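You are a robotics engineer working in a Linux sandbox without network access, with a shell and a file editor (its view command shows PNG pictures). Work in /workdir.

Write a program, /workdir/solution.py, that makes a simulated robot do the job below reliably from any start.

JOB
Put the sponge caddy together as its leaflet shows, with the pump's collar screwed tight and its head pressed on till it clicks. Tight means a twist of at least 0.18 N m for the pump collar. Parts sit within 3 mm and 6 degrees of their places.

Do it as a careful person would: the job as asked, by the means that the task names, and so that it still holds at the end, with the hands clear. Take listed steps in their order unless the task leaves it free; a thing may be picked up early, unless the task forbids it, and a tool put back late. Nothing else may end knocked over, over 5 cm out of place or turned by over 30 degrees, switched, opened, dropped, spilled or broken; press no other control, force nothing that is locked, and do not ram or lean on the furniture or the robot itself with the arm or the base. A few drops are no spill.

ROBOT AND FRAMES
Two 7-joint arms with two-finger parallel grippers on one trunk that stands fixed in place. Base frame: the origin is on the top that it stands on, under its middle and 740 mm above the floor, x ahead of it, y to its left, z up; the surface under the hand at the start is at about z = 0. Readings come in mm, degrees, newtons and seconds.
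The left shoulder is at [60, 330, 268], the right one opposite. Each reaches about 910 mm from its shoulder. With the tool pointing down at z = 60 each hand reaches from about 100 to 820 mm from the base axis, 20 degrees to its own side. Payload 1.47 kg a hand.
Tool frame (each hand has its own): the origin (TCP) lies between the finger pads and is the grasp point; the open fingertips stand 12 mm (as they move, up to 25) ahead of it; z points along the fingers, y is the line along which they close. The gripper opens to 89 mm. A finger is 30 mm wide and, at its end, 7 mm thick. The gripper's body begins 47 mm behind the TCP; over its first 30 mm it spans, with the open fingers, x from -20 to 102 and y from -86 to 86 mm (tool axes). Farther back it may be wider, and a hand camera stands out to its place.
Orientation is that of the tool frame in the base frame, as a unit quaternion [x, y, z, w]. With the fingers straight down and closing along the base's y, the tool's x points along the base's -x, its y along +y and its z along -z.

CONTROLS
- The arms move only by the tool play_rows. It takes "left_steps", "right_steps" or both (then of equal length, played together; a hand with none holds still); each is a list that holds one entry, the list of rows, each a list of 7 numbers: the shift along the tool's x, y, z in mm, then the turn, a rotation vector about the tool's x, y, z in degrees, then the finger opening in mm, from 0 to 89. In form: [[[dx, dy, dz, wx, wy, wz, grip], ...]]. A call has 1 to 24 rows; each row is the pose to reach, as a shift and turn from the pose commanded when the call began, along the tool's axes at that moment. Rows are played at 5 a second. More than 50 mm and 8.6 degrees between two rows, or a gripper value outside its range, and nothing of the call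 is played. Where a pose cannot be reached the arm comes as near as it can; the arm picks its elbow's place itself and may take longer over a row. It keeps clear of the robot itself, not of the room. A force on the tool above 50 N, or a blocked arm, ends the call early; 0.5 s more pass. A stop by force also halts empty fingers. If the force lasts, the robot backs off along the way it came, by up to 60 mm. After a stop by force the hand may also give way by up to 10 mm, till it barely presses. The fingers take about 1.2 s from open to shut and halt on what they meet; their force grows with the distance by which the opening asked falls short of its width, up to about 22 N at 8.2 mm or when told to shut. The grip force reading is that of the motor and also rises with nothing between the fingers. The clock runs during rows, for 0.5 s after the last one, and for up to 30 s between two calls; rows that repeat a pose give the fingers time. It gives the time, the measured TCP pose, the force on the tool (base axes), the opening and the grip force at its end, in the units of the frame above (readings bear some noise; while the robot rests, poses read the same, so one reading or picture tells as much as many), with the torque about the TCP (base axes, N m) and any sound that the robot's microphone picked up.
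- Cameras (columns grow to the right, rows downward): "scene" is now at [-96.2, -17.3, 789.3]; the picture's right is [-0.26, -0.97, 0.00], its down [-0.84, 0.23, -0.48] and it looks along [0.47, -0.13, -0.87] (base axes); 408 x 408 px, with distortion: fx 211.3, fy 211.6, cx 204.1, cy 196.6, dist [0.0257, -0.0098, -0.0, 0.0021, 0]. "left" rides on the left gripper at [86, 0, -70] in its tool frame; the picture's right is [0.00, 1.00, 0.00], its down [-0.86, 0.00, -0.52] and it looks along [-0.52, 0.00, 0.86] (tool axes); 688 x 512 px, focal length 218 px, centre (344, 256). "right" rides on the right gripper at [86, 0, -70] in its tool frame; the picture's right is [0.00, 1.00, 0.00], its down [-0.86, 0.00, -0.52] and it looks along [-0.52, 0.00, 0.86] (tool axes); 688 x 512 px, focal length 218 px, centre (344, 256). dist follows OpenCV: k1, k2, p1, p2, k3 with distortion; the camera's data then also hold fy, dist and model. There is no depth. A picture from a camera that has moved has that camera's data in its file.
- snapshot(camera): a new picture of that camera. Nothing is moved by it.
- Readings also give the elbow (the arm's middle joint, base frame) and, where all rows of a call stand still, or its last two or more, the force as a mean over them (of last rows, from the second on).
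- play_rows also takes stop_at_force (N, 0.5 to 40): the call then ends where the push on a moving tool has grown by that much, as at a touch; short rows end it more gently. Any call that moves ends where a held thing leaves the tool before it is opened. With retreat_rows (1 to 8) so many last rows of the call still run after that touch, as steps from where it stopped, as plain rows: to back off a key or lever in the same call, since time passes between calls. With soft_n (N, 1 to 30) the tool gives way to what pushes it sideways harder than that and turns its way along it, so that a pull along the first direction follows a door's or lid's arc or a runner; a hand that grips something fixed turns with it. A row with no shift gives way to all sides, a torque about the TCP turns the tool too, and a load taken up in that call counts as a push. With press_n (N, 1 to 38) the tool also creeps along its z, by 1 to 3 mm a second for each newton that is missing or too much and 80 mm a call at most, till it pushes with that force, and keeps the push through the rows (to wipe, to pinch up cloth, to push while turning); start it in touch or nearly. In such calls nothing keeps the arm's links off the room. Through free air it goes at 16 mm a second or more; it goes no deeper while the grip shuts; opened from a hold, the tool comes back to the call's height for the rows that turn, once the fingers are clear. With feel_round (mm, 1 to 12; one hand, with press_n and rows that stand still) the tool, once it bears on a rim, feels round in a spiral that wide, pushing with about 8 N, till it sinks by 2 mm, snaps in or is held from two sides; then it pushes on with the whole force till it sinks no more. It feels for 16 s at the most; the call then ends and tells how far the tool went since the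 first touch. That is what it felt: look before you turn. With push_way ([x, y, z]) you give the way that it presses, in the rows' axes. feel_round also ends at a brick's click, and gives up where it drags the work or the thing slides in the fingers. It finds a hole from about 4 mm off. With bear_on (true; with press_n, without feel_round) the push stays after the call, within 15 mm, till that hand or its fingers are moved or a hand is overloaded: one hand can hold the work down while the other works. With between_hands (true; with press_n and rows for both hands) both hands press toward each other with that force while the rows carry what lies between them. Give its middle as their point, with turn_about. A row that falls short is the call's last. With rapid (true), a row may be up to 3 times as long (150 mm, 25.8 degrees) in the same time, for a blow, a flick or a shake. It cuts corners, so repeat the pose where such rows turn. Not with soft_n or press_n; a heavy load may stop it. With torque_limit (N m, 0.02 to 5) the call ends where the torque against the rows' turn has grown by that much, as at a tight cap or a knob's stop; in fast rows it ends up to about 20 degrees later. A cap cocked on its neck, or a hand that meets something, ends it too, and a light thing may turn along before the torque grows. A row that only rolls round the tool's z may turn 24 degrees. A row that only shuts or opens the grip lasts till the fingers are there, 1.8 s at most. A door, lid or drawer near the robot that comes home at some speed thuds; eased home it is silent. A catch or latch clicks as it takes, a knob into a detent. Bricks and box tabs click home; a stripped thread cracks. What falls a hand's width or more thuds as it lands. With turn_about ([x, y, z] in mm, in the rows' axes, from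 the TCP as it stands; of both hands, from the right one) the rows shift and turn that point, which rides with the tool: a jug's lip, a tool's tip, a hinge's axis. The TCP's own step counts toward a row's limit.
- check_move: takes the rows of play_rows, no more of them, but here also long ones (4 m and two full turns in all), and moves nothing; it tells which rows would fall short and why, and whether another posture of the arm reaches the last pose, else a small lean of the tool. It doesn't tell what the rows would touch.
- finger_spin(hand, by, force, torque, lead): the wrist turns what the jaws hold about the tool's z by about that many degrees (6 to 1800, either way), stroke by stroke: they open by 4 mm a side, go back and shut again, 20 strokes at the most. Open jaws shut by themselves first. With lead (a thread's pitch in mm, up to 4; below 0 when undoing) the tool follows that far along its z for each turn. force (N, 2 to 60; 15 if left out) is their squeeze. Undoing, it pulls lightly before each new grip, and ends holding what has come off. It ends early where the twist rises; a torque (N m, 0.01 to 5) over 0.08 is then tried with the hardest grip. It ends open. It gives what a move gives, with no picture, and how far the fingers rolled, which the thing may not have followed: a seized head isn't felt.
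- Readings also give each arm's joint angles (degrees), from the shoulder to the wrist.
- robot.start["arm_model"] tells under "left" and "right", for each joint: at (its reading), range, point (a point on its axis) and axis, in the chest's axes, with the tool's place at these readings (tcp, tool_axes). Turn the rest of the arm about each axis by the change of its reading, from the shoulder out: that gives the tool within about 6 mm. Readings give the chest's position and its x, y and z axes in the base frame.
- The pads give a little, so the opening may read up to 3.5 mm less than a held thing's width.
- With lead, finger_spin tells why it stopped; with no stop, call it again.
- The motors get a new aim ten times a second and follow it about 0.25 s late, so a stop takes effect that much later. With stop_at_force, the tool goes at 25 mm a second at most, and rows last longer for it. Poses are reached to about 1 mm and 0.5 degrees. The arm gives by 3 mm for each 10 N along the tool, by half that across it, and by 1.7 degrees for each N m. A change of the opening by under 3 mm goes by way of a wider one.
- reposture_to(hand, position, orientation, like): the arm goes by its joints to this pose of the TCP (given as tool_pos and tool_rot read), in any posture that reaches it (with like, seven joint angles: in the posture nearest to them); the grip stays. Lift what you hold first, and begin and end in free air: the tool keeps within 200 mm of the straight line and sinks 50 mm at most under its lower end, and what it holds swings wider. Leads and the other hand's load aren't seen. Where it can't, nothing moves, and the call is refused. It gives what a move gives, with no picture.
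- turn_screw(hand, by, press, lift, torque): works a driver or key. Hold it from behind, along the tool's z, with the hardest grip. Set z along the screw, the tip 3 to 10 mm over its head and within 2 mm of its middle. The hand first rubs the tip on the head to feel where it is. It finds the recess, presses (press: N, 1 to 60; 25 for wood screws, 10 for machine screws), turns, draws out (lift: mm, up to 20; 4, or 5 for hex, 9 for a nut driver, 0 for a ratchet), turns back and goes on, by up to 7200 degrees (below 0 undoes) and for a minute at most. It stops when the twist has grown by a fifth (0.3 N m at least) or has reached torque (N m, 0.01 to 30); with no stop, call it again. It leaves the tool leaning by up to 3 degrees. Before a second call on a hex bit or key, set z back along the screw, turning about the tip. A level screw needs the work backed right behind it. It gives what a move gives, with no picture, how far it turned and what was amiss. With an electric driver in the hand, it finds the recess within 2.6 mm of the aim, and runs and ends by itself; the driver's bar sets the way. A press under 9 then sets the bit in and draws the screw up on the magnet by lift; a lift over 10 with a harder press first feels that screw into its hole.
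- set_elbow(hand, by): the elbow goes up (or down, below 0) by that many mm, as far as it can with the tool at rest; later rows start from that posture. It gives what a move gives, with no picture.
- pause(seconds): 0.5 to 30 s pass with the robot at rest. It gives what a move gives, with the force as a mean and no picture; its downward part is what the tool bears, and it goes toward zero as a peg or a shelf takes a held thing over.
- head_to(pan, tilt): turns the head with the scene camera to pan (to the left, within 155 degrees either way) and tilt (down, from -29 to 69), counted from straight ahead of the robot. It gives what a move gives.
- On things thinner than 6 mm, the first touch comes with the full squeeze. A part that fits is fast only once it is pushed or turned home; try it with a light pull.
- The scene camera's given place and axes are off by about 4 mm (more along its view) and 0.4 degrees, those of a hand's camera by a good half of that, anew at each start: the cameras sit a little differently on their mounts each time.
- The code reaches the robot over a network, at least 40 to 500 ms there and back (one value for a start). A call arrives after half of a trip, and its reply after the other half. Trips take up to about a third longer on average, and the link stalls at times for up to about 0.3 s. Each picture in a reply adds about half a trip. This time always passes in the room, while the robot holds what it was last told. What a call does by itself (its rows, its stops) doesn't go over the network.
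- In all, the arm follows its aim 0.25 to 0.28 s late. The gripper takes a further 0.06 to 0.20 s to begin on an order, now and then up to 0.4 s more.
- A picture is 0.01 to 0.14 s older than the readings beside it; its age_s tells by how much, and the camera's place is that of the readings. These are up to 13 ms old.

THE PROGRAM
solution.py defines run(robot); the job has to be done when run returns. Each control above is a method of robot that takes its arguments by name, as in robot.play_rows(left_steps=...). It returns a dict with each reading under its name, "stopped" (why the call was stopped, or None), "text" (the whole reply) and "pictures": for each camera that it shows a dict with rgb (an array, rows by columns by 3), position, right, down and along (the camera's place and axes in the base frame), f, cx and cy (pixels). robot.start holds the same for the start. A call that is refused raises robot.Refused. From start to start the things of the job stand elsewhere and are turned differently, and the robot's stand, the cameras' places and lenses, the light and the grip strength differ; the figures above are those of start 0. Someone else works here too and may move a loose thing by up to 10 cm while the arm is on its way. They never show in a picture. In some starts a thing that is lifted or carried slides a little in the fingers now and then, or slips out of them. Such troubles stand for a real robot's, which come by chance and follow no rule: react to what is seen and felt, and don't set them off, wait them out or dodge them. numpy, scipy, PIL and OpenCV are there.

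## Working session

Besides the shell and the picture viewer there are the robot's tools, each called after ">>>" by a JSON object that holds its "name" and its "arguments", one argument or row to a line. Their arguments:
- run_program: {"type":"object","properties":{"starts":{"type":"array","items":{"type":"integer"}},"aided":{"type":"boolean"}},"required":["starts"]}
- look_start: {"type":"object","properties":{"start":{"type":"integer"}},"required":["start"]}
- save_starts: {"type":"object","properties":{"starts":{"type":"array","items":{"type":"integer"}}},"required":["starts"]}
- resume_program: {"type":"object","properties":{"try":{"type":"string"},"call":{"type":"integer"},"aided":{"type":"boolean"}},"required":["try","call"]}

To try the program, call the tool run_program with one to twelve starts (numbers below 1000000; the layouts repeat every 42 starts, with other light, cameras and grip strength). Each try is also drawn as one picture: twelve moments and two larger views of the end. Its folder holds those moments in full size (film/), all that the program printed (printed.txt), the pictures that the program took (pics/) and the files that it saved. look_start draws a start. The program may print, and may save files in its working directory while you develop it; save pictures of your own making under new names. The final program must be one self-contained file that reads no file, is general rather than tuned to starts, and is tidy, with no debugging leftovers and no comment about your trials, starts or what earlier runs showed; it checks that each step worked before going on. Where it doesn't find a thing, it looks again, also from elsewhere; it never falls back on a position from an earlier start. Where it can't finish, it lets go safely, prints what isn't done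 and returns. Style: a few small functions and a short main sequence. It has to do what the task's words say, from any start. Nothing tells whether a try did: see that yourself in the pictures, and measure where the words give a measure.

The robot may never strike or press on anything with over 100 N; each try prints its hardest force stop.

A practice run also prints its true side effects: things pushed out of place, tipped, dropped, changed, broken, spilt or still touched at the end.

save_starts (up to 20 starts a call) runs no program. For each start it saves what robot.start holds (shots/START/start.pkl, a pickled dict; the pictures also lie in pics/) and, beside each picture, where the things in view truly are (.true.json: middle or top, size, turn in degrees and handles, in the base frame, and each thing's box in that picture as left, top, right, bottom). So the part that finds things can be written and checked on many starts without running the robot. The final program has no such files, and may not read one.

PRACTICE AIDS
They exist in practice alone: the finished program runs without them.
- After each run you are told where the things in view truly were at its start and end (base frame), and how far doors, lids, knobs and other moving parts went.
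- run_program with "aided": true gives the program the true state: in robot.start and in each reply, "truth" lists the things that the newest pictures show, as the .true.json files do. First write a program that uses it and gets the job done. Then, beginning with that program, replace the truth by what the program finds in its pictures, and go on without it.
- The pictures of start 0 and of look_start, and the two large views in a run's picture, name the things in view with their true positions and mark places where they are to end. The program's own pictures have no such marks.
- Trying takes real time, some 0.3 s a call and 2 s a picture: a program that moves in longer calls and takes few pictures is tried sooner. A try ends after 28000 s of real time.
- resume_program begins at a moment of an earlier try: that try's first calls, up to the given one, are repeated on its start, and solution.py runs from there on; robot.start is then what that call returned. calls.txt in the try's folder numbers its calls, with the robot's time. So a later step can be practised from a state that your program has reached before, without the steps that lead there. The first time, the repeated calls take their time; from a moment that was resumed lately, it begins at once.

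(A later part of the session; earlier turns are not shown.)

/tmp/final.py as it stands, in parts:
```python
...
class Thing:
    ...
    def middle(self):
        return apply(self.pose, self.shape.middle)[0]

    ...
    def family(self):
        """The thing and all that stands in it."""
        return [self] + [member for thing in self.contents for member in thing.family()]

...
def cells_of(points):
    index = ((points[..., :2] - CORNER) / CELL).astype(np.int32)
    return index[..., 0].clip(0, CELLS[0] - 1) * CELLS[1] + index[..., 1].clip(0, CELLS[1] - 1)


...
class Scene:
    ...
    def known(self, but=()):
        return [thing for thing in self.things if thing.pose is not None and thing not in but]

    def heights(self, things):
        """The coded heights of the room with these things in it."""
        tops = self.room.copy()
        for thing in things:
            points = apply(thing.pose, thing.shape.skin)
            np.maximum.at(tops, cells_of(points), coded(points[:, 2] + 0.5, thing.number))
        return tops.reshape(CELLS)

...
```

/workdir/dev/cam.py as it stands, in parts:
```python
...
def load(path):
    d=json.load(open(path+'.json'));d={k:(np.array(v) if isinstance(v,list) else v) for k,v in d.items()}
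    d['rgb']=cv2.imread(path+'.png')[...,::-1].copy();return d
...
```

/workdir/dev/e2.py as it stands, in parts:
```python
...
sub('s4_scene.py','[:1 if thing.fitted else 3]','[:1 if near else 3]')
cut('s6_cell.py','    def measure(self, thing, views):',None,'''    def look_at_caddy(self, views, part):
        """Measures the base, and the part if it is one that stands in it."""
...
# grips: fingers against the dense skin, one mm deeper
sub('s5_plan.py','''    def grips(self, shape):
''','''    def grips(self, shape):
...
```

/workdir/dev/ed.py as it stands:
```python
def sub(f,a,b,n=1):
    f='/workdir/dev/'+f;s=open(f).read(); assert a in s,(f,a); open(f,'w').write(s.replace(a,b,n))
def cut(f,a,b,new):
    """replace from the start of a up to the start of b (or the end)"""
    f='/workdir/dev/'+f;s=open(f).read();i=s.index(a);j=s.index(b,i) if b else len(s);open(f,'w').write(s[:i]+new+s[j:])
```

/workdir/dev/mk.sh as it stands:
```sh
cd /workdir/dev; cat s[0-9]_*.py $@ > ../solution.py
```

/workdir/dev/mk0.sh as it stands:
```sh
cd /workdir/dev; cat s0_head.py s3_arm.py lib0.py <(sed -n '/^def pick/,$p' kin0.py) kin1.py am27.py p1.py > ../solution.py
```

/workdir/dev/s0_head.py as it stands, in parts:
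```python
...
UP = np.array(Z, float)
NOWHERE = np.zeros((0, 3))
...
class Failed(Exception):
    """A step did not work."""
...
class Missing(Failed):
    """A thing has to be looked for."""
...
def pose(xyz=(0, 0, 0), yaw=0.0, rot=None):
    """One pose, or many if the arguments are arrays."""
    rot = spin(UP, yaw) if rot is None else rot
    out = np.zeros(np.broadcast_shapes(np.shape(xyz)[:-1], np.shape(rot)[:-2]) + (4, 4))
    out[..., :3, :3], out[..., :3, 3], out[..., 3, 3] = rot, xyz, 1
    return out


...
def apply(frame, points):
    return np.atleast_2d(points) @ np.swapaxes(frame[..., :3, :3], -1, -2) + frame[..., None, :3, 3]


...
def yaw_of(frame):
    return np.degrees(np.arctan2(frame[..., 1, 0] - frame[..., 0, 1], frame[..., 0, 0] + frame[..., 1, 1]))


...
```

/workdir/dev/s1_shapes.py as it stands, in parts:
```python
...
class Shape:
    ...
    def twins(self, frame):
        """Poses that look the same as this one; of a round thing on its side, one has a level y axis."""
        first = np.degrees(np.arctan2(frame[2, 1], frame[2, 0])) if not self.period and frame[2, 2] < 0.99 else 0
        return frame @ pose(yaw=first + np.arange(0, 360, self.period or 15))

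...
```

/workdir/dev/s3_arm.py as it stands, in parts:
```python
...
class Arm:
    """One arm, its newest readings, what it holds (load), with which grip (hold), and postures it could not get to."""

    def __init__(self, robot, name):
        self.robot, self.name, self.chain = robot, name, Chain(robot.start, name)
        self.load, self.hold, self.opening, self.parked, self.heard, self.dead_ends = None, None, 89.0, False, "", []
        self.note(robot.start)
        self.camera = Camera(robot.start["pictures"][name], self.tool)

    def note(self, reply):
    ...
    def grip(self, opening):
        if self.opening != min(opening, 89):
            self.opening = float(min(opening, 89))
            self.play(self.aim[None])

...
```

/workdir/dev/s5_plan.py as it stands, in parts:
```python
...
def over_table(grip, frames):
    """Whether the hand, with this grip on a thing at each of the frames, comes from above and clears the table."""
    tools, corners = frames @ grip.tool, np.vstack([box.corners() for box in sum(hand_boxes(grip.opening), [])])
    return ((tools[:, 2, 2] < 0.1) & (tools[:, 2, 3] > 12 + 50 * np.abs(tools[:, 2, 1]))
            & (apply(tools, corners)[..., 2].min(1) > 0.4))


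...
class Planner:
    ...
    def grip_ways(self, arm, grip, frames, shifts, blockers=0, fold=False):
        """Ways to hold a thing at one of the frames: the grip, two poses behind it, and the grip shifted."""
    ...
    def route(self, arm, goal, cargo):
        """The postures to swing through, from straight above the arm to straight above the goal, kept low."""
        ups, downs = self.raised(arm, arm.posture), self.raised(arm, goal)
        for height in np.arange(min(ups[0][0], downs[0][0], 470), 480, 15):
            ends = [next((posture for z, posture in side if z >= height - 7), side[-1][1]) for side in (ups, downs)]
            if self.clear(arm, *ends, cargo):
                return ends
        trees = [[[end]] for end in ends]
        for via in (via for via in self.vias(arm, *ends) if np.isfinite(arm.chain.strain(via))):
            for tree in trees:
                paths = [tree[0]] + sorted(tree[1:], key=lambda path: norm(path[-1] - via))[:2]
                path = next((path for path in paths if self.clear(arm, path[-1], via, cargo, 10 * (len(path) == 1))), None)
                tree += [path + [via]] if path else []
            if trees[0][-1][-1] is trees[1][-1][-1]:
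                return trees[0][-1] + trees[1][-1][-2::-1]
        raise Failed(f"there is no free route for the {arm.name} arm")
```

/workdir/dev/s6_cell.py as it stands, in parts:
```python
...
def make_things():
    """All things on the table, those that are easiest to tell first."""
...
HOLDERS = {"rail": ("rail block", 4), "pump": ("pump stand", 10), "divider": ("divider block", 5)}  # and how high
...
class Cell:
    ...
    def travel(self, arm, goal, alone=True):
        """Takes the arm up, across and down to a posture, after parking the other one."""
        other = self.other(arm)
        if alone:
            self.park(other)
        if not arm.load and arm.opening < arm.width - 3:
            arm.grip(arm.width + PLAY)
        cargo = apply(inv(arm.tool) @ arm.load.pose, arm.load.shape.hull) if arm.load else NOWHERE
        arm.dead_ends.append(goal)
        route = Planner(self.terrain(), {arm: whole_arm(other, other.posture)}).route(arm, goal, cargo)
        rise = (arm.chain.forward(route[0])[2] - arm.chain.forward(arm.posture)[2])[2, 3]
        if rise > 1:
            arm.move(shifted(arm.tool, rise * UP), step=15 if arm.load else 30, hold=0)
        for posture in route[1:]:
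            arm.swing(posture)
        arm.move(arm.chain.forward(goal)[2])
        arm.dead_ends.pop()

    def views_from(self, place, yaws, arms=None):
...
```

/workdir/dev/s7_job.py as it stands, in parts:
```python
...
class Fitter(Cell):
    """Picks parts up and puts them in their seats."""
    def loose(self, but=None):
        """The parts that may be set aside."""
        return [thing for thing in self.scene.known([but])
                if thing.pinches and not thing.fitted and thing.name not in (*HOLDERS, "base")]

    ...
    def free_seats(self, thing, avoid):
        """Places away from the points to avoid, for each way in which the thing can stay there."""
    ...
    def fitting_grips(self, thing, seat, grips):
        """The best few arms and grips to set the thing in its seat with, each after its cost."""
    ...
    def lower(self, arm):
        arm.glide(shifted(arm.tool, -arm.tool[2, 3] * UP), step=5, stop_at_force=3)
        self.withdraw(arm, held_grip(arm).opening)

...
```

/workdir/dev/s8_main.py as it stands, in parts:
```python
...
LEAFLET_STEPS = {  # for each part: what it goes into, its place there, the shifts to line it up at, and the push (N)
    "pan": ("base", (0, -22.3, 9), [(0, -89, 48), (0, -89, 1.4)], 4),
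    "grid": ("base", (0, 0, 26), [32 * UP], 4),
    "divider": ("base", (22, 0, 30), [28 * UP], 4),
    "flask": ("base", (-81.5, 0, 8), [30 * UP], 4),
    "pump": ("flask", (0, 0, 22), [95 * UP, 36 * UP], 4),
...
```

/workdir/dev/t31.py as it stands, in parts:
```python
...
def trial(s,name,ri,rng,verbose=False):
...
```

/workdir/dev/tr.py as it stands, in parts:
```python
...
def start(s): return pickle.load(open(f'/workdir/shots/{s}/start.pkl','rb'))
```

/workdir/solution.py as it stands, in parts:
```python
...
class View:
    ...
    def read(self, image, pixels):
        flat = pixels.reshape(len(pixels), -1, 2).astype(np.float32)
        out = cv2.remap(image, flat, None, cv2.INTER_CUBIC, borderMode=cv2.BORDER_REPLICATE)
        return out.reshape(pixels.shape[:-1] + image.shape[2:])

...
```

```bash
cd /workdir/dev; python - <<'EOF'
from ed import *
sub('s6_cell.py','''        arm.dead_ends.append(goal)
''','')
sub('s6_cell.py','''        arm.dead_ends.pop()
''','')
sub('s5_plan.py','''        raise Failed(f"there is no free route''','''        arm.dead_ends.append(goal)
        raise Failed(f"there is no free route''')
sub('s3_arm.py','and postures it could not get to.','and postures it found no route to.')
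EOF
cat > drop.py <<'EOF'


# ---- dev harness: forced drops, and going on after a failed step
_DROPS={}
_swing=Arm.swing
def _sw(self,posture):
    if self.load and self.load.name in _DROPS:
        share=_DROPS.pop(self.load.name)
        if share: _swing(self,self.posture+share*(posture-self.posture))
        dropped,self.load=self.load,None
        print('FORCED DROP',dropped.name,dropped.middle.round())
        self.grip(self.width+25)
        raise Missing(dropped,'slipped out of the fingers')
    return _swing(self,posture)
Arm.swing=_sw
_ps2=Fitter.persist
_BAD=[]
def _ps3(self,action):
    name=action.args[0].name if hasattr(action,'args') else action.__name__
    needs={'pump':'flask','collar':'pump','tighten':'collar','head':'tighten','brush':'pot'}
    if needs.get(name) in _BAD: _BAD.append(name);return
    try: _ps2(self,action)
    except Exception as e:
        import traceback
        print('STEP FAILED',name,e);traceback.print_exc();_BAD.append(name)
        if name=='prepare': raise
        for t in self.things.values(): t.lost=False
        for a in self.arms:
            if a.load:
                try: self.lower(a)
                except Failed: pass
Fitter.persist=_ps3
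def _pick(robot,table):
    k=int(round(sum(robot.start['left_tool_pos'])*10))
    return table[k%len(table)]
EOF
(timeout 280 python t31.py 2 grid2 | cut -c1-220 ; timeout 200 python t31.py 1,2,3 flask1 pump1 | cut -c1-220) &  timeout 500 python t31.py 4,5,6,7,8,9 divider1 2>&1 | cut -c1-250 ; wait
```

```text
2 grid 2 L7 ok 36s [ 395. -390.] gap 43 gridT:13.5 !oute for the right arm grid:1.9 !oute for the right arm grid:1.8 !oute for the right arm grid:2.3
4 divider 1 L18 ok 10s [ 509. -442.] gap 22 dividerT:7.4 divider:7.8 potT:0.5 divider:5.3
5 divider 1 L19 FAILED the divider could not be taken to its seat from where it lay 68s [ 344. -239.] gap 2 dividerT:3.0 !seat from where it lay dividerT:3.1 !seat from where it lay dividerT:3.3 !seat from where it lay dividerT:3.4 !seat from where i
6 divider 1 L21 ok 5s [ 432. -377.] gap 4 dividerT:3.5 divider:5.6
7 divider 1 L22 ok 2s [ 403. -446.] gap 52 divider:6.7
8 divider 1 L23 ok 9s [ 267. -128.] gap 7 dividerT:3.4 divider:6.4
9 divider 1 L7 ok 14s [ 437. -309.] gap 18 dividerT:6.2 divider:8.7
1 flask 1 L16 ok 4s [ 273. -107.] gap 26 flaskT:3.1 flask:0.5
1 pump 1 L18 ok 2s [407. 132.] gap 14 pump:11.3
2 flask 1 L18 ok 2s [327.  90.] gap 17 flask:3.4
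2 pump 1 L19 ok 8s [479.  46.] gap 2 pumpT:6.8 pump:5.0
3 flask 1 L19 ok 34s [ 251. -241.] gap 18 flaskT:10.6 potT:0.8 flaskT:7.6 brushT:0.4 flaskT:9.4 !route for the left arm flask:0.6
3 pump 1 L21 FAILED no hand can get hold of the pump 33s [461. -53.] gap 4 !n get hold of the pump !n get hold of the pump !n get hold of the pump !n get hold of the pump !n get hold of the pump !n get hold of the pump !
```

```bash
cd /workdir/dev; cat > t35.py <<'EOF'
"""map at first failure: t35.py seed partN"""
import t31
from t31 import *
def dump(cell,th,fn='/workdir/dev/a.png'):
    tops=cell.scene.heights(cell.scene.known())//32/2
    im=cv2.applyColorMap(np.uint8(np.clip(tops*1.6,0,255)),cv2.COLORMAP_TURBO);im[tops==0]=235
    for p in apply(th.pose,th.shape.skin): im.reshape(-1,3)[cells_of(p)]=(255,0,255)
    im=im[200:600,170:700][::-1,::-1];cv2.imwrite(fn,cv2.resize(im,None,fx=2,fy=2,interpolation=cv2.INTER_NEAREST))
_sa=Fitter.set_aside
N=[int(sys.argv[3]) if len(sys.argv)>3 else 0]
def sa(self,thing,avoid,depth=0):
    N[0]-=1
    if N[0]<0:
        dump(self,thing);P=lambda *a: print(*a,file=sys.stderr)
        P('base',self.things['base'].pose[:2,3].round(),yaw_of(self.things['base'].pose).round())
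        goal=self.seat(thing.name)
        planner=self.planner(thing.family(),self.loose(thing))
        P('takes',[(g.width,round(g.cost,1),a.name[0],round(w.cost,1),round(np.degrees(np.arccos(-w.tools[0,2,2].clip(-1,1))))) for g in thing.grips for a in self.arms for w in planner.grip_ways(a,g,thing.shape.twins(thing.pose),[40*UP],fold=True)[:1]][:30])
        for seat in self.free_seats(thing,NOWHERE):
            frames=seat.frames(thing.shape)
            grips=[grip for grip in thing.grips if over_table(grip,thing.shape.twins(frames[0])).any()]
            on=self.fitting_grips(thing,goal,grips)
            P(len(grips),[(round(c,1),a.name[0],g.width,g.tool[:3,3].round().tolist(),len(planner.grip_ways(a,g,frames,[40*UP]))) for c,a,g in on])
        os._exit(0)
    return _sa(self,thing,avoid,depth)
Fitter.set_aside=sa
cases=[(n,i) for n in LEAFLET_STEPS for i in range(len(make_things()[n].shape.rests)) if not(i==0 and n in HOLDERS)]
seed=int(sys.argv[1])
for k,(n,i) in enumerate(cases):
    if f'{n}{i}'==sys.argv[2]: trial([16,18,19,21,22,23,7,12][(seed+k)%8],n,i,np.random.default_rng(seed*100+k),True)
EOF
python t35.py 5 divider1 1 2>&1 | sed 's/np.float64//g'; cp a.png b.png; python t35.py 3 pump1 2>&1 | sed 's/np.float64//g'
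```

```text
base [ 300. -139.] -177.0
takes [(50, (2.3), 'l', (0.6), 0), (50, (2.3), 'r', (0.6), 0), (50, (2.3), 'l', (0.9), 0), (50, (2.3), 'r', (0.7), 0), (50, (2.3), 'l', (0.2), 0), (50, (2.3), 'r', (0.8), 0), (50, (2.8), 'l', (0.9), 15), (50, (2.8), 'r', (0.8), 15), (50, (2.8), 'l', (0.5), 15), (50, (2.8), 'r', (0.8), 15), (50, (2.8), 'l', (0.9), 15), (50, (2.8), 'r', (0.9), 15), (50, (3.3), 'l', (6.1), 30), (50, (3.3), 'r', (3.5), 30), (50, (3.3), 'l', (1.5), 30), (50, (3.3), 'r', (1.0), 30), (50, (3.3), 'l', (1.9), 30), (50, (3.3), 'r', (1.0), 30), (80, (3.8), 'r', (5.1), 45), (80, (3.8), 'r', (5.1), 45), (50, (3.8), 'l', (4.8), 45), (50, (3.8), 'r', (3.7), 45), (50, (6.8), 'l', (4.1), 45), (50, (6.8), 'r', (3.8), 45), (50, (7.3), 'l', (1.2), 30), (50, (7.3), 'r', (1.0), 30), (50, (7.3), 'l', (1.4), 30), (50, (7.3), 'r', (1.3), 30), (50, (7.3), 'l', (6.0), 30), (50, (7.3), 'r', (3.6), 30)]
49 [((0.8), 'l', 4, [0.0, 0.0, 60.0], 0), ((1.1), 'r', 4, [0.0, 0.0, 60.0], 2), ((1.4), 'l', 4, [0.0, 5.0, 59.0], 0), ((1.6), 'l', 4, [0.0, -5.0, 59.0], 0), ((1.9), 'r', 4, [0.0, 5.0, 59.0], 1), ((1.9), 'r', 4, [0.0, -5.0, 59.0], 1)]
90 [((4.1), 'l', 80, [20.0, 0.0, 48.0], 0), ((4.2), 'l', 80, [20.0, 0.0, 53.0], 0), ((4.4), 'r', 80, [20.0, 0.0, 53.0], 0), ((4.5), 'r', 80, [20.0, 0.0, 48.0], 0), ((4.8), 'l', 80, [21.0, 0.0, 47.0], 0), ((5.2), 'r', 80, [21.0, 0.0, 47.0], 0)]
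base [ 351. -134.] -96.0
takes []
83 [((0.1), 'l', 16, [0.0, 0.0, 120.0], 23), ((0.2), 'r', 16, [0.0, 0.0, 120.0], 22), ((0.6), 'l', 16, [-4.0, 0.0, 120.0], 23), ((0.6), 'r', 16, [-4.0, 0.0, 120.0], 23), ((0.7), 'l', 16, [0.0, 0.0, 124.0], 23), ((0.8), 'r', 16, [0.0, 0.0, 124.0], 22), ((0.8), 'l', 16, [0.0, 0.0, 125.0], 23), ((0.9), 'r', 16, [0.0, 0.0, 125.0], 22)]
85 [((2.2), 'r', 16, [-15.0, 0.0, 122.0], 25), ((2.3), 'l', 16, [-15.0, 0.0, 122.0], 33), ((2.3), 'l', 16, [15.0, 0.0, 122.0], 0), ((2.4), 'r', 16, [-12.0, 0.0, 125.0], 19), ((2.5), 'l', 16, [-12.0, 0.0, 125.0], 34), ((2.5), 'l', 16, [12.0, 0.0, 125.0], 0), ((2.8), 'r', 16, [15.0, 0.0, 122.0], 0), ((3.0), 'r', 16, [-17.0, 0.0, 121.0], 11)]
```

View /workdir/dev/a.png

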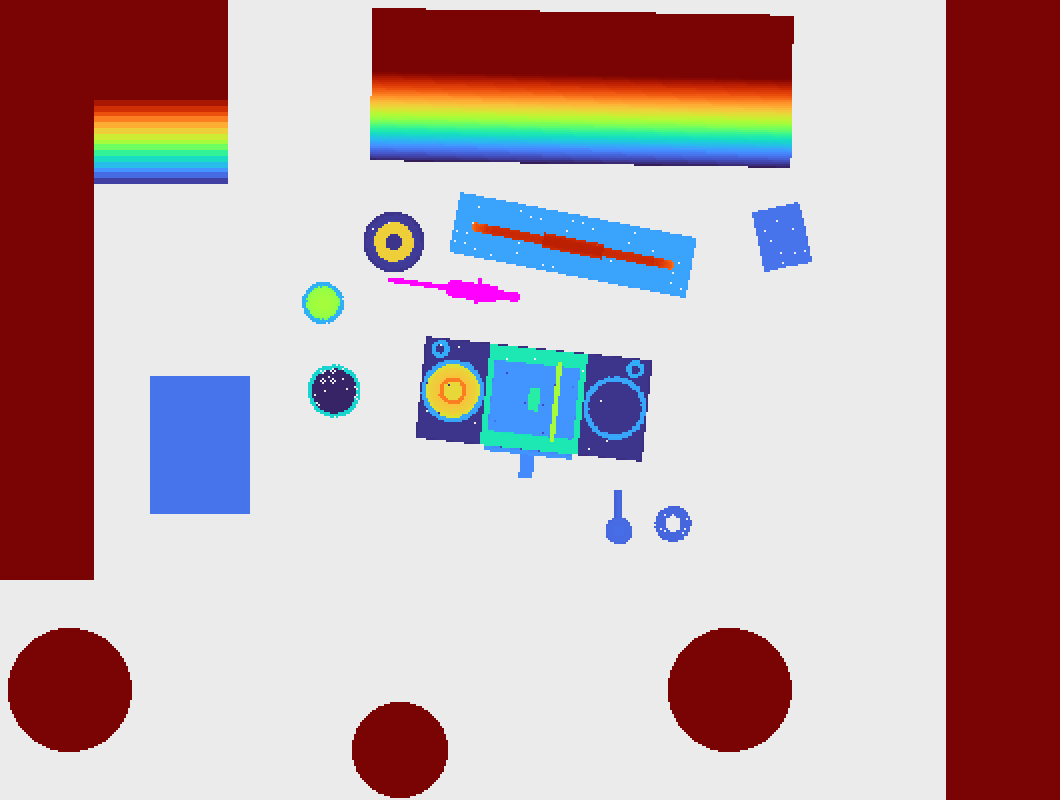

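```bash
cd /workdir/dev; cat > p8.py <<'EOF'

_run8=run
def run(robot):
    import os
    sets=[dict(divider=0,pump=0.4,head=0.5),dict(flask=0.3,collar=0,rail=0),dict(divider=0.5,pump=0,brush=0.5),dict(divider=0.8,flask=0.7,pot=0.3,head=0)]
    for k in range(9):
        try: os.mkdir(f'/tmp/dropslot{k}');break
        except OSError: pass
    _DROPS.update(sets[k%4]);print('DROPS',_DROPS)
    _run8(robot)
EOF
rmdir /tmp/dropslot* 2>/dev/null; bash mk.sh rec.py drop.py p8.py; python -c "import ast;ast.parse(open('/workdir/solution.py').read())"
```

```text
(no output)
```

>>> {"name": "run_program", "arguments": {
  "starts": [108,109,110,111]
}}

```text
start 108: the program ran to its end; ended at 921 s after 484 calls; force stops 0; side effects: none; picture: runs/036_start108/film.png
truly, at the start (base frame, mm): caddy base middle [409.0, -461.0, 27.0], turned 92.0 degrees; drip pan middle [116.0, -510.0, 11.0], turned 42.0 degrees; drain grid middle [263.0, -441.0, 16.0], turned 149.0 degrees; sponge divider middle [434.0, -661.0, 30.0], turned -111.0 degrees; soap flask middle [55.0, -195.0, 56.0], turned -85.0 degrees; pump unit middle [413.0, -179.0, 76.0], turned -88.0 degrees; brush pot middle [435.0, -57.0, 24.0], turned 123.0 degrees; knob brush middle [183.0, -222.0, 40.0], turned -133.0 degrees; rail bow middle [525.0, -425.0, 75.0], turned -91.0 degrees; pump collar middle [179.0, -317.0, 10.0], turned -126.0 degrees; pump head middle [524.0, -174.0, 11.0], turned 60.0 degrees; turned pump stand middle [413.0, -179.0, 50.0], turned -88.0 degrees; scrap tray middle [305.0, 0.0, 11.0], turned 0.0 degrees; leaflet middle [664.0, 185.0, 133.0], turned -90.0 degrees; tap handle middle [485.0, 248.0, 17.0], turned -90.0 degrees
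truly, at the end (base frame, mm): caddy base middle [355.0, -271.0, 27.0], turned -20.0 degrees; drip pan middle [346.0, -295.0, 19.0], turned -19.0 degrees; drain grid middle [355.0, -271.0, 42.0], turned -20.0 degrees; sponge divider middle [155.0, -124.0, 2.0], turned -133.0 degrees; soap flask middle [278.0, -246.0, 64.0], turned -154.0 degrees; pump unit middle [278.0, -245.0, 96.0], turned -115.0 degrees; brush pot middle [431.0, -299.0, 32.0], turned -131.0 degrees; knob brush middle [180.0, -221.0, 40.0], turned -134.0 degrees; rail bow middle [368.0, -233.0, 79.0], turned -19.0 degrees; pump collar middle [278.0, -246.0, 116.0], turned -84.0 degrees; pump head middle [290.0, -250.0, 160.0], turned -19.0 degrees
f"the {self.name} hand did not get where it should: {self.stopped or 'out of reach'}")
<run_path>.Failed: the left hand did not get where it should: out of reach
===== fit the rail
checkpoint 12 call 449
plan rail  right grip 0.0 cost 1.2 (29, [-9, 30, 0, 87, -4, 91, 82], 0) (30, [31, -4, 0, 134, -19, 75, 60], 0)
[107]  track rail worth 0.77 [0.57 0.46] score 0.56 [ 0.  -0.3 -0.1] [-0.1  0.1 -0.1] 
gripped rail 13.7 [ 0.7 -0.8  0.4]
[108]  track base worth 0.58 [0.63] score 0.64 [-0.1  0.4  0. ] [ 0.  -0.  -0.1] 
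[109]  track rail worth 0.66 [0.65] score 0.36 [-0.  -0.2 -0.5] [-0.1 -0.1 -0.1] 
[110]  track base worth 0.50 [0.64] score 0.68 [ 0.1 -0.2  0. ] [ 0. -0.  0.] 
[111]  track rail worth 0.67 [0.66] score 0.43 [0.3 0.  0.1] [-0.1  0.   0.1] 
insert rail [0.3 0.4 0. ] [ 0.1 -0.4  0.5] True 
[112]  track base worth 0.64 [0.68] score 0.67 [-0.2 -0.1  0. ] [ 0.  -0.   0.1] 
[113]  track rail worth 0.77 [0.64] score 0.46 [-0.  -0.2  0.4] [0.3 0.  0.1] 
The caddy is put together.



............................................................................................................................................................................................................................................................................................................................................................................................................................................................................................................................................................................................................................................................................................................................................................................................................................................................................................................................................................................................................................................................................................................................................................................................................................................................................................................................................................................................................................................................................................................................................................

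start 109: the program ran to its end; ended at 871 s after 483 calls; force stops 0; side effects: none; picture: runs/036_start109/film.png
truly, at the start (base frame, mm): caddy base middle [268.0, -291.0, 27.0], turned -148.0 degrees; drip pan middle [319.0, -481.0, 11.0], turned -4.0 degrees; drain grid middle [480.0, -477.0, 16.0], turned 167.0 degrees; sponge divider middle [457.0, -374.0, 30.0], turned -113.0 degrees; soap flask middle [274.0, -119.0, 56.0], turned -87.0 degrees; pump unit middle [451.0, -13.0, 76.0], turned -126.0 degrees; brush pot middle [269.0, 70.0, 24.0], turned 14.0 degrees; knob brush middle [232.0, -34.0, 40.0], turned -94.0 degrees; rail bow middle [448.0, -201.0, 75.0], turned -96.0 degrees; pump collar middle [82.0, 46.0, 10.0], turned 94.0 degrees; pump head middle [353.0, 9.0, 11.0], turned 132.0 degrees; slotted block middle [457.0, -374.0, 11.0], turned -113.0 degrees; long drilled block middle [449.0, -201.0, 17.0], turned -96.0 degrees; turned pump stand middle [451.0, -13.0, 50.0], turned -126.0 degrees; leaflet middle [629.0, -195.0, 133.0], turned -90.0 degrees
truly, at the end (base frame, mm): caddy base middle [304.0, -197.0, 27.0], turned -120.0 degrees; drip pan middle [285.0, -185.0, 19.0], turned -120.0 degrees; drain grid middle [304.0, -198.0, 42.0], turned 60.0 degrees; sponge divider middle [456.0, -376.0, 30.0], turned -113.0 degrees; soap flask middle [343.0, -126.0, 64.0], turned -64.0 degrees; pump unit middle [344.0, -126.0, 96.0], turned 4.0 degrees; brush pot middle [264.0, -268.0, 32.0], turned -45.0 degrees; knob brush middle [264.0, -269.0, 52.0], turned -137.0 degrees; rail bow middle [337.0, -216.0, 79.0], turned -120.0 degrees; pump collar middle [343.0, -126.0, 116.0], turned 20.0 degrees; pump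 head middle [409.0, -119.0, 11.0], turned -78.0 degrees
pot worth 0.52 [0.66] score 0.53 [ 0.1 -0.4 -0. ] [ 0. -0.  0.] 
[106]  track brush worth 0.47 [0.58] score 0.59 [-0.1 -0.  -0.1] [ 0.1 -0.1 -0. ] 
===== fit the rail
checkpoint 12 call 440
plan rail  right grip 0.0 cost 1.2 (29, [13, 17, 0, 108, 9, 83, -75], 0) (30, [8, -7, 0, 138, 18, 75, -61], 0)
[107]  track rail worth 0.75 [0.64] score 0.59 [ 0.1 -0.1  0. ] [-0.  -0.1  0. ] 
gripped rail 14.0 [ 0.4 -0.6  0.1]
[108]  track base worth 0.62 [0.53 0.42 0.38] score 0.58 [-0.3 -0.1  0. ] [-0. -0.  0.] 
[109]  track rail worth 0.70 [0.64] score 0.47 [ 0.2  0.1 -0.2] [-0.  -0.  -0.1] 
[110]  track base worth 0.59 [0.56 0.42] score 0.65 [-0.1  0.2  0. ] [-0. -0.  0.] 
[111]  track rail worth 0.70 [0.63] score 0.45 [ 0.1  0.  -0.1] [-0.  0.  0.] 
insert rail [ 0.5 -0.2  4.8] [0.  0.4 0.6] True 
[112]  track base worth 0.62 [0.59] score 0.67 [-0.2  0.   0. ] [-0. -0. -0.] 
[113]  track rail worth 0.80 [0.3  0.49 0.31] score 0.58 [0.5 0.8 0.5] [ 2.8 -0.3 -0.1] 
The caddy is put together.



................................................................................................................................................................................................................................................................................................................................................................................................................................................................................................................................................................................................................................................................................................................................................................................................................................................................................................................................................................................................................................................................................................................................................................................................................................................................................................................................................................................................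............................................................................................................................................................

start 110: the program ran to its end; ended at 2822 s after 1129 calls; force stops 0; side effects: none; picture: runs/036_start110/film.png
truly, at the start (base frame, mm): caddy base middle [362.0, -134.0, 27.0], turned 65.0 degrees; drip pan middle [268.0, -383.0, 11.0], turned -146.0 degrees; drain grid middle [472.0, -349.0, 16.0], turned -95.0 degrees; sponge divider middle [584.0, -357.0, 30.0], turned -73.0 degrees; soap flask middle [527.0, 166.0, 56.0], turned 68.0 degrees; pump unit middle [492.0, 48.0, 76.0], turned -99.0 degrees; brush pot middle [184.0, 38.0, 24.0], turned -166.0 degrees; knob brush middle [193.0, -129.0, 40.0], turned 176.0 degrees; rail bow middle [508.0, -138.0, 75.0], turned -92.0 degrees; pump collar middle [184.0, -237.0, 10.0], turned 114.0 degrees; pump head middle [294.0, 136.0, 11.0], turned -103.0 degrees; turned pump stand middle [492.0, 48.0, 50.0], turned -99.0 degrees; scrap tray middle [305.0, 250.0, 11.0], turned 0.0 degrees; long drilled block middle [509.0, -138.0, 17.0], turned -92.0 degrees; slotted block middle [584.0, -357.0, 11.0], turned -73.0 degrees; leaflet middle [681.0, -83.0, 133.0], turned -88.0 degrees
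truly, at the end (base frame, mm): caddy base middle [311.0, -24.0, 27.0], turned 40.0 degrees; drip pan middle [326.0, -43.0, 19.0], turned 40.0 degrees; drain grid middle [312.0, -25.0, 42.0], turned -140.0 degrees; sponge divider middle [328.0, -10.0, 55.0], turned -139.0 degrees; soap flask middle [250.0, -78.0, 64.0], turned 23.0 degrees; pump unit middle [250.0, -77.0, 96.0], turned -145.0 degrees; brush pot middle [374.0, 27.0, 32.0], turned -47.0 degrees; knob brush middle [375.0, 27.0, 52.0], turned -133.0 degrees; rail bow middle [604.0, -154.0, 57.0], turned -88.0 degrees; pump collar middle [250.0, -78.0, 116.0], turned -8.0 degrees; pump head middle [260.0, -69.0, 161.0], turned 40.0 degrees
6.   0.  80.] [0.01 0.17 0.99]
    rail 0.12 fit 0.16 [0.18 0.05] 0.02 [285.  -3.  47.] [0.2  0.2  0.96]
    rail 0.17 fit 0.19 [0.31 0.24] 0.03 [ 530. -176.   68.] [ 0.5  -0.06 -0.87]
    rail 0.11 fit 0.11 [0.24 0.24] 0.03 [ 651. -380.  106.] [-0.76  0.65  0.04]
    rail 0.24 fit 0.29 [0.39 0.24] 0.03 [ 593. -162.   64.] [-0.45 -0.01 -0.89]
    rail 0.20 fit 0.25 [0.31 0.22] 0.03 [ 547. -160.   69.] [ 0.27  0.01 -0.96]
    rail 0.21 fit 0.26 [0.34 0.23] 0.03 [ 590. -146.   66.] [-0.41 -0.01 -0.91]
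STEP FAILED rail the rail was not found
Traceback (most recent call last):
  File "solution.py", line 2207, in _ps3
    try: _ps2(self,action)
         ~~~~^^^^^^^^^^^^^
  File "solution.py", line 2168, in _ps
    return _persist(self,action)
  File "solution.py", line 1929, in persist
    self.find(thing)
    ~~~~~~~~~^^^^^^^
  File "solution.py", line 1550, in find
    raise Failed(f"the {thing.name} was not found")
<run_path>.Failed: the rail was not found
The caddy is put together.



............................................................................................................................................................................................................................................................................................................................................................................................................................................................................................................................................................................................................................................................................................................................................................................................................................................................................................................................................................................................................................................................................................................................................................................................................................................................................................................................................................................................................................................................................................................................................................

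start 111: the program ran to its end; ended at 2920 s after 1102 calls; force stops 0; side effects: pressed on wallx- with the arm or base; picture: runs/036_start111/film.png
truly, at the start (base frame, mm): caddy base middle [401.0, -114.0, 27.0], turned -90.0 degrees; drip pan middle [213.0, -324.0, 11.0], turned 2.0 degrees; drain grid middle [419.0, -415.0, 16.0], turned 5.0 degrees; sponge divider middle [526.0, -391.0, 30.0], turned -93.0 degrees; soap flask middle [422.0, -278.0, 56.0], turned 170.0 degrees; pump unit middle [441.0, 66.0, 76.0], turned -89.0 degrees; brush pot middle [195.0, -72.0, 24.0], turned 51.0 degrees; knob brush middle [173.0, 89.0, 40.0], turned 13.0 degrees; rail bow middle [525.0, -159.0, 75.0], turned -91.0 degrees; pump collar middle [287.0, 114.0, 10.0], turned 179.0 degrees; pump head middle [164.0, 6.0, 11.0], turned 32.0 degrees; turned pump stand middle [441.0, 66.0, 50.0], turned -89.0 degrees; long drilled block middle [526.0, -159.0, 17.0], turned -91.0 degrees; slotted block middle [526.0, -391.0, 11.0], turned -93.0 degrees; leaflet middle [683.0, -154.0, 133.0], turned -91.0 degrees; scrap tray middle [305.0, 250.0, 11.0], turned 0.0 degrees
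truly, at the end (base frame, mm): caddy base middle [399.0, -115.0, 27.0], turned -90.0 degrees; drip pan middle [377.0, -115.0, 19.0], turned -90.0 degrees; drain grid middle [399.0, -117.0, 47.0], turned 90.0 degrees; sponge divider middle [398.0, -138.0, 54.0], turned -90.0 degrees; soap flask middle [478.0, -91.0, 68.0], turned 0.0 degrees; pump unit middle [441.0, 66.0, 76.0], turned -89.0 degrees; brush pot middle [398.0, -196.0, 32.0], turned -46.0 degrees; knob brush middle [397.0, -197.0, 52.0], turned -2.0 degrees; rail bow middle [440.0, -115.0, 79.0], turned -90.0 degrees; pump collar middle [287.0, 114.0, 10.0], turned 179.0 degrees; pump head middle [164.0, 6.0, 11.0], turned 32.0 degrees
.20 [0.13 0.01] 0.02 [386. -21.  82.] [-0.3   0.29  0.91]
    flask 0.42 fit 0.39 [0.56 0.44] 0.03 [478. -91.  67.] [ 0.87  0.25 -0.43]
plan rail  right grip 0.0 cost 1.3 (29, [16, 33, 0, 83, 8, 92, -75], 0) (30, [23, 21, 0, 102, 11, 85, -71], 0)
[127]  track rail worth 0.75 [0.23 0.42 0.33] score 0.58 [ 1.5  0.1 -1.1] [-0.1  0.8  0.1] 
gripped rail 13.6 [ 0.2 -0.2  0.6]
[128]  track base worth 0.52 [0.48 0.38 0.36] score 0.65 [ 0.4  0.7 -0. ] [-0. -0.  0.] 
[129]  track rail worth 0.69 [0.51 0.31 0.27] score 0.43 [ 0.  -0.1 -0.3] [ 0.1  0.3 -0.1] 
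[130]  track base worth 0.44 [0.52 0.32 0.38] score 0.64 [ 0.2  0.2 -0. ] [ 0. -0. -0.] 
[131]  track rail worth 0.67 [0.51 0.29 0.29] score 0.45 [-0.1  0.2 -0.1] [ 0.1 -0.1  0.2] 
insert rail [ 0.6  0.3 -0.3] [ 0.5 -1.1  0.4] True 
[132]  track base worth 0.50 [0.47 0.36 0.34] score 0.62 [ 0. -0.  0.] [ 0.  -0.  -0.1] 
[133]  track rail worth 0.77 [0.48 0.32 0.32] score 0.53 [-0.1  0.2 -0.4] [-0.2 -0.   0.1] 
The caddy is put together.



............................................................................................................................................................................................................................................................................................................................................................................................................................................................................................................................................................................................................................................................................................................................................................................................................................................................................................................................................................................................................................................................................................................................................................................................................................................................................................................................................................................................................................................................................................................................................................
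```

```bash
cd /workdir/runs; for s in 108 109 110 111; do echo "=== $s"; grep -nE 'DROPS|FORCED|STEP FAILED|trying again|^plan|^=====|set aside|checkpoint' 036_start$s/printed.txt | cut -c1-150 | grep -v checkpoint; done | head -190
```

```text
=== 108
1:DROPS {'divider': 0.5, 'pump': 0, 'brush': 0.5}
23:plan base table right grip 1.0 cost 2.6 (0, [-27, 4, 0, 144, 0, 32, 152], 0) (0, [16, -22, 0, 170, 0, 32, -55], 0)
31:===== fit the pan
33:plan pan  right grip 0.0 cost 3.2 (0, [-68, -18, 0, 176, 0, 22, 160], 0) (0, [-3, -13, 0, 169, 0, 24, -73], 0)
47:===== fit the grid
49:plan grid  right grip 0.0 cost 1.8 (0, [-29, -21, 0, 177, 0, 24, -88], 0) (0, [11, -12, 0, 163, 0, 29, 121], 0)
59:===== fit the divider
61:plan divider  right grip 0.6 cost 1.3 (1, [-41, 19, 0, 122, -2, 38, -19], 0) (0, [9, -15, 0, 158, 0, 37, 119], 0)
64:FORCED DROP divider [ 456. -444.   97.]
65:the divider slipped out of the fingers; trying again
77:plan divider table right grip 2.3 cost 3.7 (0, [-14, 7, 0, 149, 0, 24, -129], 0) (0, [71, -15, 0, 174, 0, 20, -49], 0)
84:plan divider  right grip 3.3 cost 9.5 (60, [12, 37, 35, 126, -1, 80, -157], 0) (30, [77, -61, -70, 173, -100, 67, -76], 0)
86:the fingers met something at the divider; trying again
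87:plan divider  right grip 3.3 cost 8.8 (60, [12, 37, 35, 126, -1, 80, -157], 0) (30, [77, -61, -70, 173, -100, 67, -76], 0)
89:the fingers met something at the divider; trying again
90:plan divider  right grip 3.3 cost 9.8 (60, [12, 37, 35, 126, -1, 80, -157], 0) (30, [77, -61, -70, 173, -100, 67, -76], 0)
92:the fingers met something at the divider; trying again
93:plan divider  right grip 3.3 cost 9.1 (60, [12, 38, 35, 125, -1, 81, -157], 0) (30, [78, -65, -70, 173, -99, 71, -78], 0)
95:the fingers met something at the divider; trying again
96:plan divider  right grip 3.3 cost 9.2 (60, [12, 37, 35, 126, -1, 80, -157], 0) (30, [77, -61, -70, 173, -100, 67, -76], 0)
98:the fingers met something at the divider; trying again
99:plan divider  right grip 3.3 cost 11.5 (60, [12, 37, 35, 126, -1, 80, -157], 0) (30, [77, -61, -70, 173, -100, 67, -76], 0)
101:the fingers met something at the divider; trying again
102:plan divider  right grip 3.3 cost 10.5 (60, [12, 38, 35, 125, -1, 81, -157], 0) (30, [78, -65, -70, 173, -99, 71, -78], 0)
104:STEP FAILED divider the fingers met something at the divider
126:===== fit the flask
128:plan flask  right grip 1.0 cost 2.0 (30, [80, -26, 0, 168, 8, 67, 10], 0) (30, [13, -7, 0, 149, 9, 66, 12], 0)
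138:===== fit the pump
140:plan pump  left grip 0.0 cost 0.6 (1, [55, 34, 0, 87, 0, 59, -7], 0) (0, [69, 32, 0, 86, 0, 62, 5], 0)
143:FORCED DROP pump [ 412. -176.  180.]
144:the pump slipped out of the fingers; trying again
155:plan pump  right grip 0.0 cost 0.8 (0, [23, -8, 0, 143, 0, 45, 18], 0) (0, [21, -46, 0, 167, 0, 59, -19], 0)
171:===== fit the collar
173:plan collar  right grip 1.6 cost 2.7 (30, [-10, -16, 0, 172, 11, 53, 9], 0) (30, [23, -11, 0, 143, -1, 78, -2], 0)
189:===== tighten the collar
210:===== fit the head
212:plan head  left grip 0.0 cost 0.8 (0, [48, 58, 0, 61, 0, 60, -72], 0) (0, [69, 30, 0, 84, 0, 65, -130], 0)
224:===== fit the pot
226:plan pot  right grip 1.1 cost 2.4 (15, [36, 10, 0, 144, 5, 11, -9], 0) (15, [0, 7, 0, 137, 11, 49, -153], 0)
236:===== fit the brush
238:plan brush  left grip 0.5 cost 1.3 (15, [77, 22, 0, 120, 12, 24, -28], 0) (15, [59, 50, 0, 71, 2, 44, -7], 0)
244:the left hand did not get where it should: out of reach; trying again
245:plan brush  left grip 0.5 cost 1.1 (15, [77, 22, 0, 120, 12, 24, -28], 0) (15, [59, 50, 0, 71, 2, 44, -7], 0)
247:the left hand did not get where it should: out of reach; trying again
248:plan brush  left grip 0.5 cost 1.4 (15, [76, 23, 0, 118, 18, 28, -49], 0) (15, [60, 50, 0, 71, -4, 44, 13], 0)
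255:the left arm finds no way to its next posture; trying again
256:plan brush  left grip 0.5 cost 1.3 (15, [77, 22, 0, 120, 12, 24, -28], 0) (15, [60, 50, 0, 71, -4, 44, 13], 0)
258:the left hand did not get where it should: out of reach; trying again
259:plan brush  left grip 0.5 cost 1.9 (15, [75, 24, 0, 115, 22, 33, 113], 0) (15, [61, 51, 0, 68, -9, 47, -148], 0)
262:the left hand did not get where it should: out of reach; trying again
263:the left hand did not get where it should: out of reach; trying again
264:the left hand did not get where it should: out of reach; trying again
265:STEP FAILED brush the left hand did not get where it should: out of reach
287:===== fit the rail
289:plan rail  right grip 0.0 cost 1.2 (29, [-9, 30, 0, 87, -4, 91, 82], 0) (30, [31, -4, 0, 134, -19, 75, 60], 0)
=== 109
1:DROPS {'divider': 0, 'pump': 0.4, 'head': 0.5}
51:plan base table left grip 0.0 cost 2.9 (0, [72, 39, 0, 91, 0, 49, -75], 0) (0, [68, 28, 0, 110, 0, 42, -52], 8)
52:set aside flask
53:plan flask table left grip 0.0 cost 0.3 (0, [65, 17, 0, 121, 0, 42, -1], 0) (0, [33, 14, 0, 126, 0, 40, 3], 0)
61:plan base table left grip 0.0 cost 0.7 (0, [72, 39, 0, 91, 0, 49, 105], 0) (0, [68, 28, 0, 110, 0, 42, 128], 0)
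69:===== fit the pan
71:plan pan table right grip 2.0 cost 4.3 (0, [-23, -2, 0, 159, 0, 23, -109], 0) (0, [66, -19, 0, 176, 0, 23, 126], 0)
79:plan pan  left grip 0.0 cost 1.7 (0, [76, 6, 0, 149, 0, 24, 16], 0) (0, [70, 26, 0, 116, 0, 37, 40], 0)
91:===== fit the grid
93:plan grid  right grip 0.0 cost 1.2 (0, [-19, 16, 0, 134, 0, 30, -96], 0) (0, [29, -17, 0, 167, 0, 30, 59], 0)
103:===== fit the divider
105:plan divider  right grip 1.1 cost 3.5 (15, [-43, 16, 35, 128, -6, 54, -160], 0) (15, [18, -19, 0, 160, 14, 50, -143], 0)
108:FORCED DROP divider [ 457. -375.  121.]
109:the divider slipped out of the fingers; trying again
118:set aside divider
119:no hand can get hold of the divider; trying again
120:set aside divider
121:no hand can get hold of the divider; trying again
122:set aside divider
123:no hand can get hold of the divider; trying again
124:set aside divider
125:no hand can get hold of the divider; trying again
126:set aside divider
127:no hand can get hold of the divider; trying again
128:set aside divider
129:no hand can get hold of the divider; trying again
130:set aside divider
131:STEP FAILED divider no hand can get hold of the divider
147:===== fit the flask
149:plan flask  right grip 0.0 cost 0.4 (0, [45, 29, 0, 103, 0, 48, 0], 0) (0, [36, -9, 0, 152, 0, 37, 6], 0)
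159:===== fit the pump
161:plan pump  right grip 0.0 cost 0.4 (1, [39, 13, 0, 117, -1, 50, -7], 0) (0, [36, -17, 0, 148, 0, 49, 6], 0)
164:FORCED DROP pump [410. -61. 203.]
165:the pump slipped out of the fingers; trying again
177:plan pump  right grip 3.3 cost 9.1 (24, [55, 3, 0, 153, -62, 24, 120], 16384) (60, [58, 25, 0, 109, -28, 101, -23], 0)
178:set aside brush
179:plan brush table right grip 0.0 cost 0.5 (0, [60, -7, 0, 154, 0, 33, 2], 0) (0, [47, 26, 0, 109, 0, 45, 3], 0)
186:plan pump  right grip 3.3 cost 6.8 (24, [55, 3, 0, 153, -62, 24, 120], 0) (60, [52, 30, 0, 100, -21, 107, -18], 0)
202:===== fit the collar
204:plan collar  left grip 1.1 cost 2.5 (15, [79, -7, 0, 163, 33, 29, 55], 0) (15, [58, 30, 0, 87, 0, 77, -1], 0)
220:===== tighten the collar
241:===== fit the head
243:plan head  left grip 1.1 cost 1.9 (15, [48, 12, 0, 147, -1, 6, 1], 0) (15, [64, 22, 0, 95, -13, 72, 128], 0)
246:FORCED DROP head [345. -75. 173.]
247:the head slipped out of the fingers; trying again
259:set aside head
260:no hand can get hold of the head; trying again
261:set aside head
262:no hand can get hold of the head; trying again
263:set aside head
264:no hand can get hold of the head; trying again
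265:set aside head
266:no hand can get hold of the head; trying again
267:set aside head
268:no hand can get hold of the head; trying again
269:set aside head
270:no hand can get hold of the head; trying again
271:set aside head
272:STEP FAILED head no hand can get hold of the head
288:===== fit the pot
290:plan pot  left grip 0.0 cost 0.5 (0, [51, -5, 0, 157, 0, 28, 6], 0) (0, [71, 42, 0, 85, 0, 53, -34], 0)
300:===== fit the brush
302:plan brush  left grip 0.0 cost 0.3 (0, [35, 11, 0, 132, 0, 37, 5], 0) (0, [71, 40, 0, 84, 0, 56, -4], 0)
315:===== fit the rail
317:plan rail  right grip 0.0 cost 1.2 (29, [13, 17, 0, 108, 9, 83, -75], 0) (30, [8, -7, 0, 138, 18, 75, -61], 0)
=== 110
1:DROPS {'flask': 0.3, 'collar': 0, 'rail': 0}
21:plan base table left grip 0.0 cost 0.5 (0, [55, 35, 0, 98, 0, 47, -61], 0) (0, [54, 18, 0, 127, 0, 36, -85], 0)
29:===== fit the pan
31:plan pan  left grip 0.0 cost 3.2 (0, [75, 60, 0, 58, 0, 62, 19], 0) (1, [20, 29, 35, 120, -26, 39, -158], 0)
43:===== fit the grid
45:plan grid  right grip 0.0 cost 0.8 (0, [-3, 11, 0, 141, 0, 28, 2], 0) (1, [51, 4, 0, 144, -1, 32, -78], 0)
47:the fingers met something at the grid; trying again
48:plan grid  right grip 0.0 cost 1.1 (0, [-3, 11, 0, 141, 0, 28, 2], 0) (1, [51, 4, 0, 144, -1, 32, -78], 0)
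58:===== fit the divider
60:plan divider  right grip 0.6 cost 2.0 (2, [-2, 23, 0, 116, -3, 40, 164], 0) (1, [50, 3, 0, 139, -1, 38, -79], 0)
72:===== fit the flask
74:plan flask  right grip 0.0 cost 0.6 (0, [47, 52, 0, 64, 0, 64, -3], 0) (1, [54, -15, 0, 158, -1, 37, 0], 0)
77:FORCED DROP flask [455. 122. 173.]
78:the flask slipped out of the fingers; trying again
89:plan flask  right grip 0.0 cost 0.7 (0, [49, 34, 0, 94, 0, 52, -51], 0) (1, [54, -15, 0, 158, -1, 37, 30], 0)
101:===== fit the pump
103:plan pump  left grip 0.0 cost 0.6 (1, [33, 15, 0, 115, 0, 49, 7], 0) (1, [65, 1, 0, 129, 0, 49, 0], 0)
122:===== fit the collar
124:plan collar  left grip 1.1 cost 1.5 (15, [76, 47, 0, 79, 5, 68, 17], 0) (14, [65, 13, 0, 113, 0, 68, 0], 0)
127:FORCED DROP collar [ 183. -237.   39.]
128:the collar slipped out of the fingers; trying again
168:plan collar  right grip 2.5 cost 7.4 (15, [46, -16, 0, 169, 8, 40, -165], 16384) (74, [15, 19, 0, 132, 47, 93, 22], 0)
169:set aside brush
170:plan brush table left grip 0.0 cost 0.4 (0, [74, 15, 0, 126, 0, 39, -26], 0) (0, [67, 45, 0, 77, 0, 58, -23], 0)
177:plan collar  right grip 2.5 cost 5.0 (15, [46, -16, 0, 169, 8, 40, -165], 0) (74, [10, 12, 0, 143, 57, 87, 21], 0)
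180:the right arm was stopped: stopped (right hand): the arm was blocked (forearm on something outside); the commanded pose is now the measured one; t
185:plan collar  left grip 1.5 cost 3.7 (45, [50, 24, 0, 127, -51, 59, 148], 0) (45, [74, 38, 0, 82, -15, 102, -18], 0)
201:===== tighten the collar
224:===== fit the head
226:plan head  left grip 0.0 cost 1.2 (0, [37, -5, 0, 164, 0, 21, 116], 0) (1, [65, -1, 0, 127, 0, 53, -75], 0)
238:===== fit the pot
240:plan pot  left grip 0.0 cost 0.7 (0, [67, -8, 0, 160, 0, 28, -27], 0) (1, [44, 10, 0, 136, 0, 33, 69], 0)
254:===== fit the brush
256:plan brush  left grip 0.0 cost 0.3 (0, [47, 25, 0, 111, 0, 44, -28], 0) (1, [44, 6, 0, 136, 0, 37, -6], 0)
269:===== fit the rail
271:plan rail  left grip 0.0 cost 0.9 (31, [52, 27, 0, 102, -40, 38, -11], 0) (29, [54, 15, 0, 109, 2, 85, 93], 0)
274:FORCED DROP rail [ 506. -135.  283.]
275:the rail slipped out of the fingers; trying again
309:the rail was not found; trying again
345:the rail was not found; trying again
379:the rail was not found; trying again
414:the rail was not found; trying again
442:the rail was not found; trying again
474:the rail was not found; trying again
511:STEP FAILED rail the rail was not found
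=== 111
1:DROPS {'divider': 0.8, 'flask': 0.7, 'pot': 0.3, 'head': 0}
20:===== fit the pan
22:plan pan table left grip 2.0 cost 2.6 (0, [74, 58, 0, 61, 0, 61, -14], 0) (0, [70, 33, 0, 106, 0, 41, -110], 0)
29:plan pan  left grip 0.0 cost 0.9 (0, [73, 27, 0, 118, 0, 36, 73], 0) (0, [59, 26, 0, 117, 0, 37, 59], 0)
41:===== fit the grid
43:plan grid  right grip 0.5 cost 1.4 (0, [-13, 5, 0, 150, 0, 25, -18], 0) (0, [32, 5, 0, 143, 0, 32, -58], 0)
65:the grid does not sit right; trying again
66:plan grid  left grip 0.0 cost 1.5 (6, [54, 33, 0, 100, -6, 52, -121], 0) (0, [53, 29, 0, 107, 0, 44, -127], 0)
68:plan grid  left grip 0.0 cost 1.2 (11, [56, 34, 0, 98, -11, 54, -118], 0) (0, [53, 29, 0, 107, 0, 44, -127], 0)
70:the fingers met something at the grid; trying again
71:plan grid  left grip 0.0 cost 1.4 (11, [56, 34, 0, 98, -11, 55, -118], 0) (0, [53, 29, 0, 107, 0, 44, -127], 0)
73:the fingers met something at the grid; trying again
74:plan grid  left grip 0.0 cost 1.3 (11, [56, 34, 0, 98, -11, 54, -119], 0) (0, [53, 29, 0, 107, 0, 44, -127], 0)
76:the fingers met something at the grid; trying again
77:plan grid  left grip 0.0 cost 1.1 (11, [56, 34, 0, 98, -11, 54, -119], 0) (0, [53, 29, 0, 107, 0, 44, -127], 0)
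79:the fingers met something at the grid; trying again
80:plan grid  left grip 0.0 cost 1.4 (11, [56, 34, 0, 98, -11, 54, -119], 0) (0, [53, 29, 0, 107, 0, 44, -127], 0)
82:the fingers met something at the grid; trying again
83:plan grid  left grip 0.6 cost 1.8 (11, [56, 34, 0, 98, -11, 55, 62], 0) (0, [53, 29, 0, 107, 0, 45, -127], 0)
85:plan grid  left grip 0.0 cost 0.9 (12, [57, 35, 0, 97, -11, 57, 63], 0) (0, [53, 29, 0, 107, 0, 44, -127], 0)
87:the fingers met something at the grid; trying again
```

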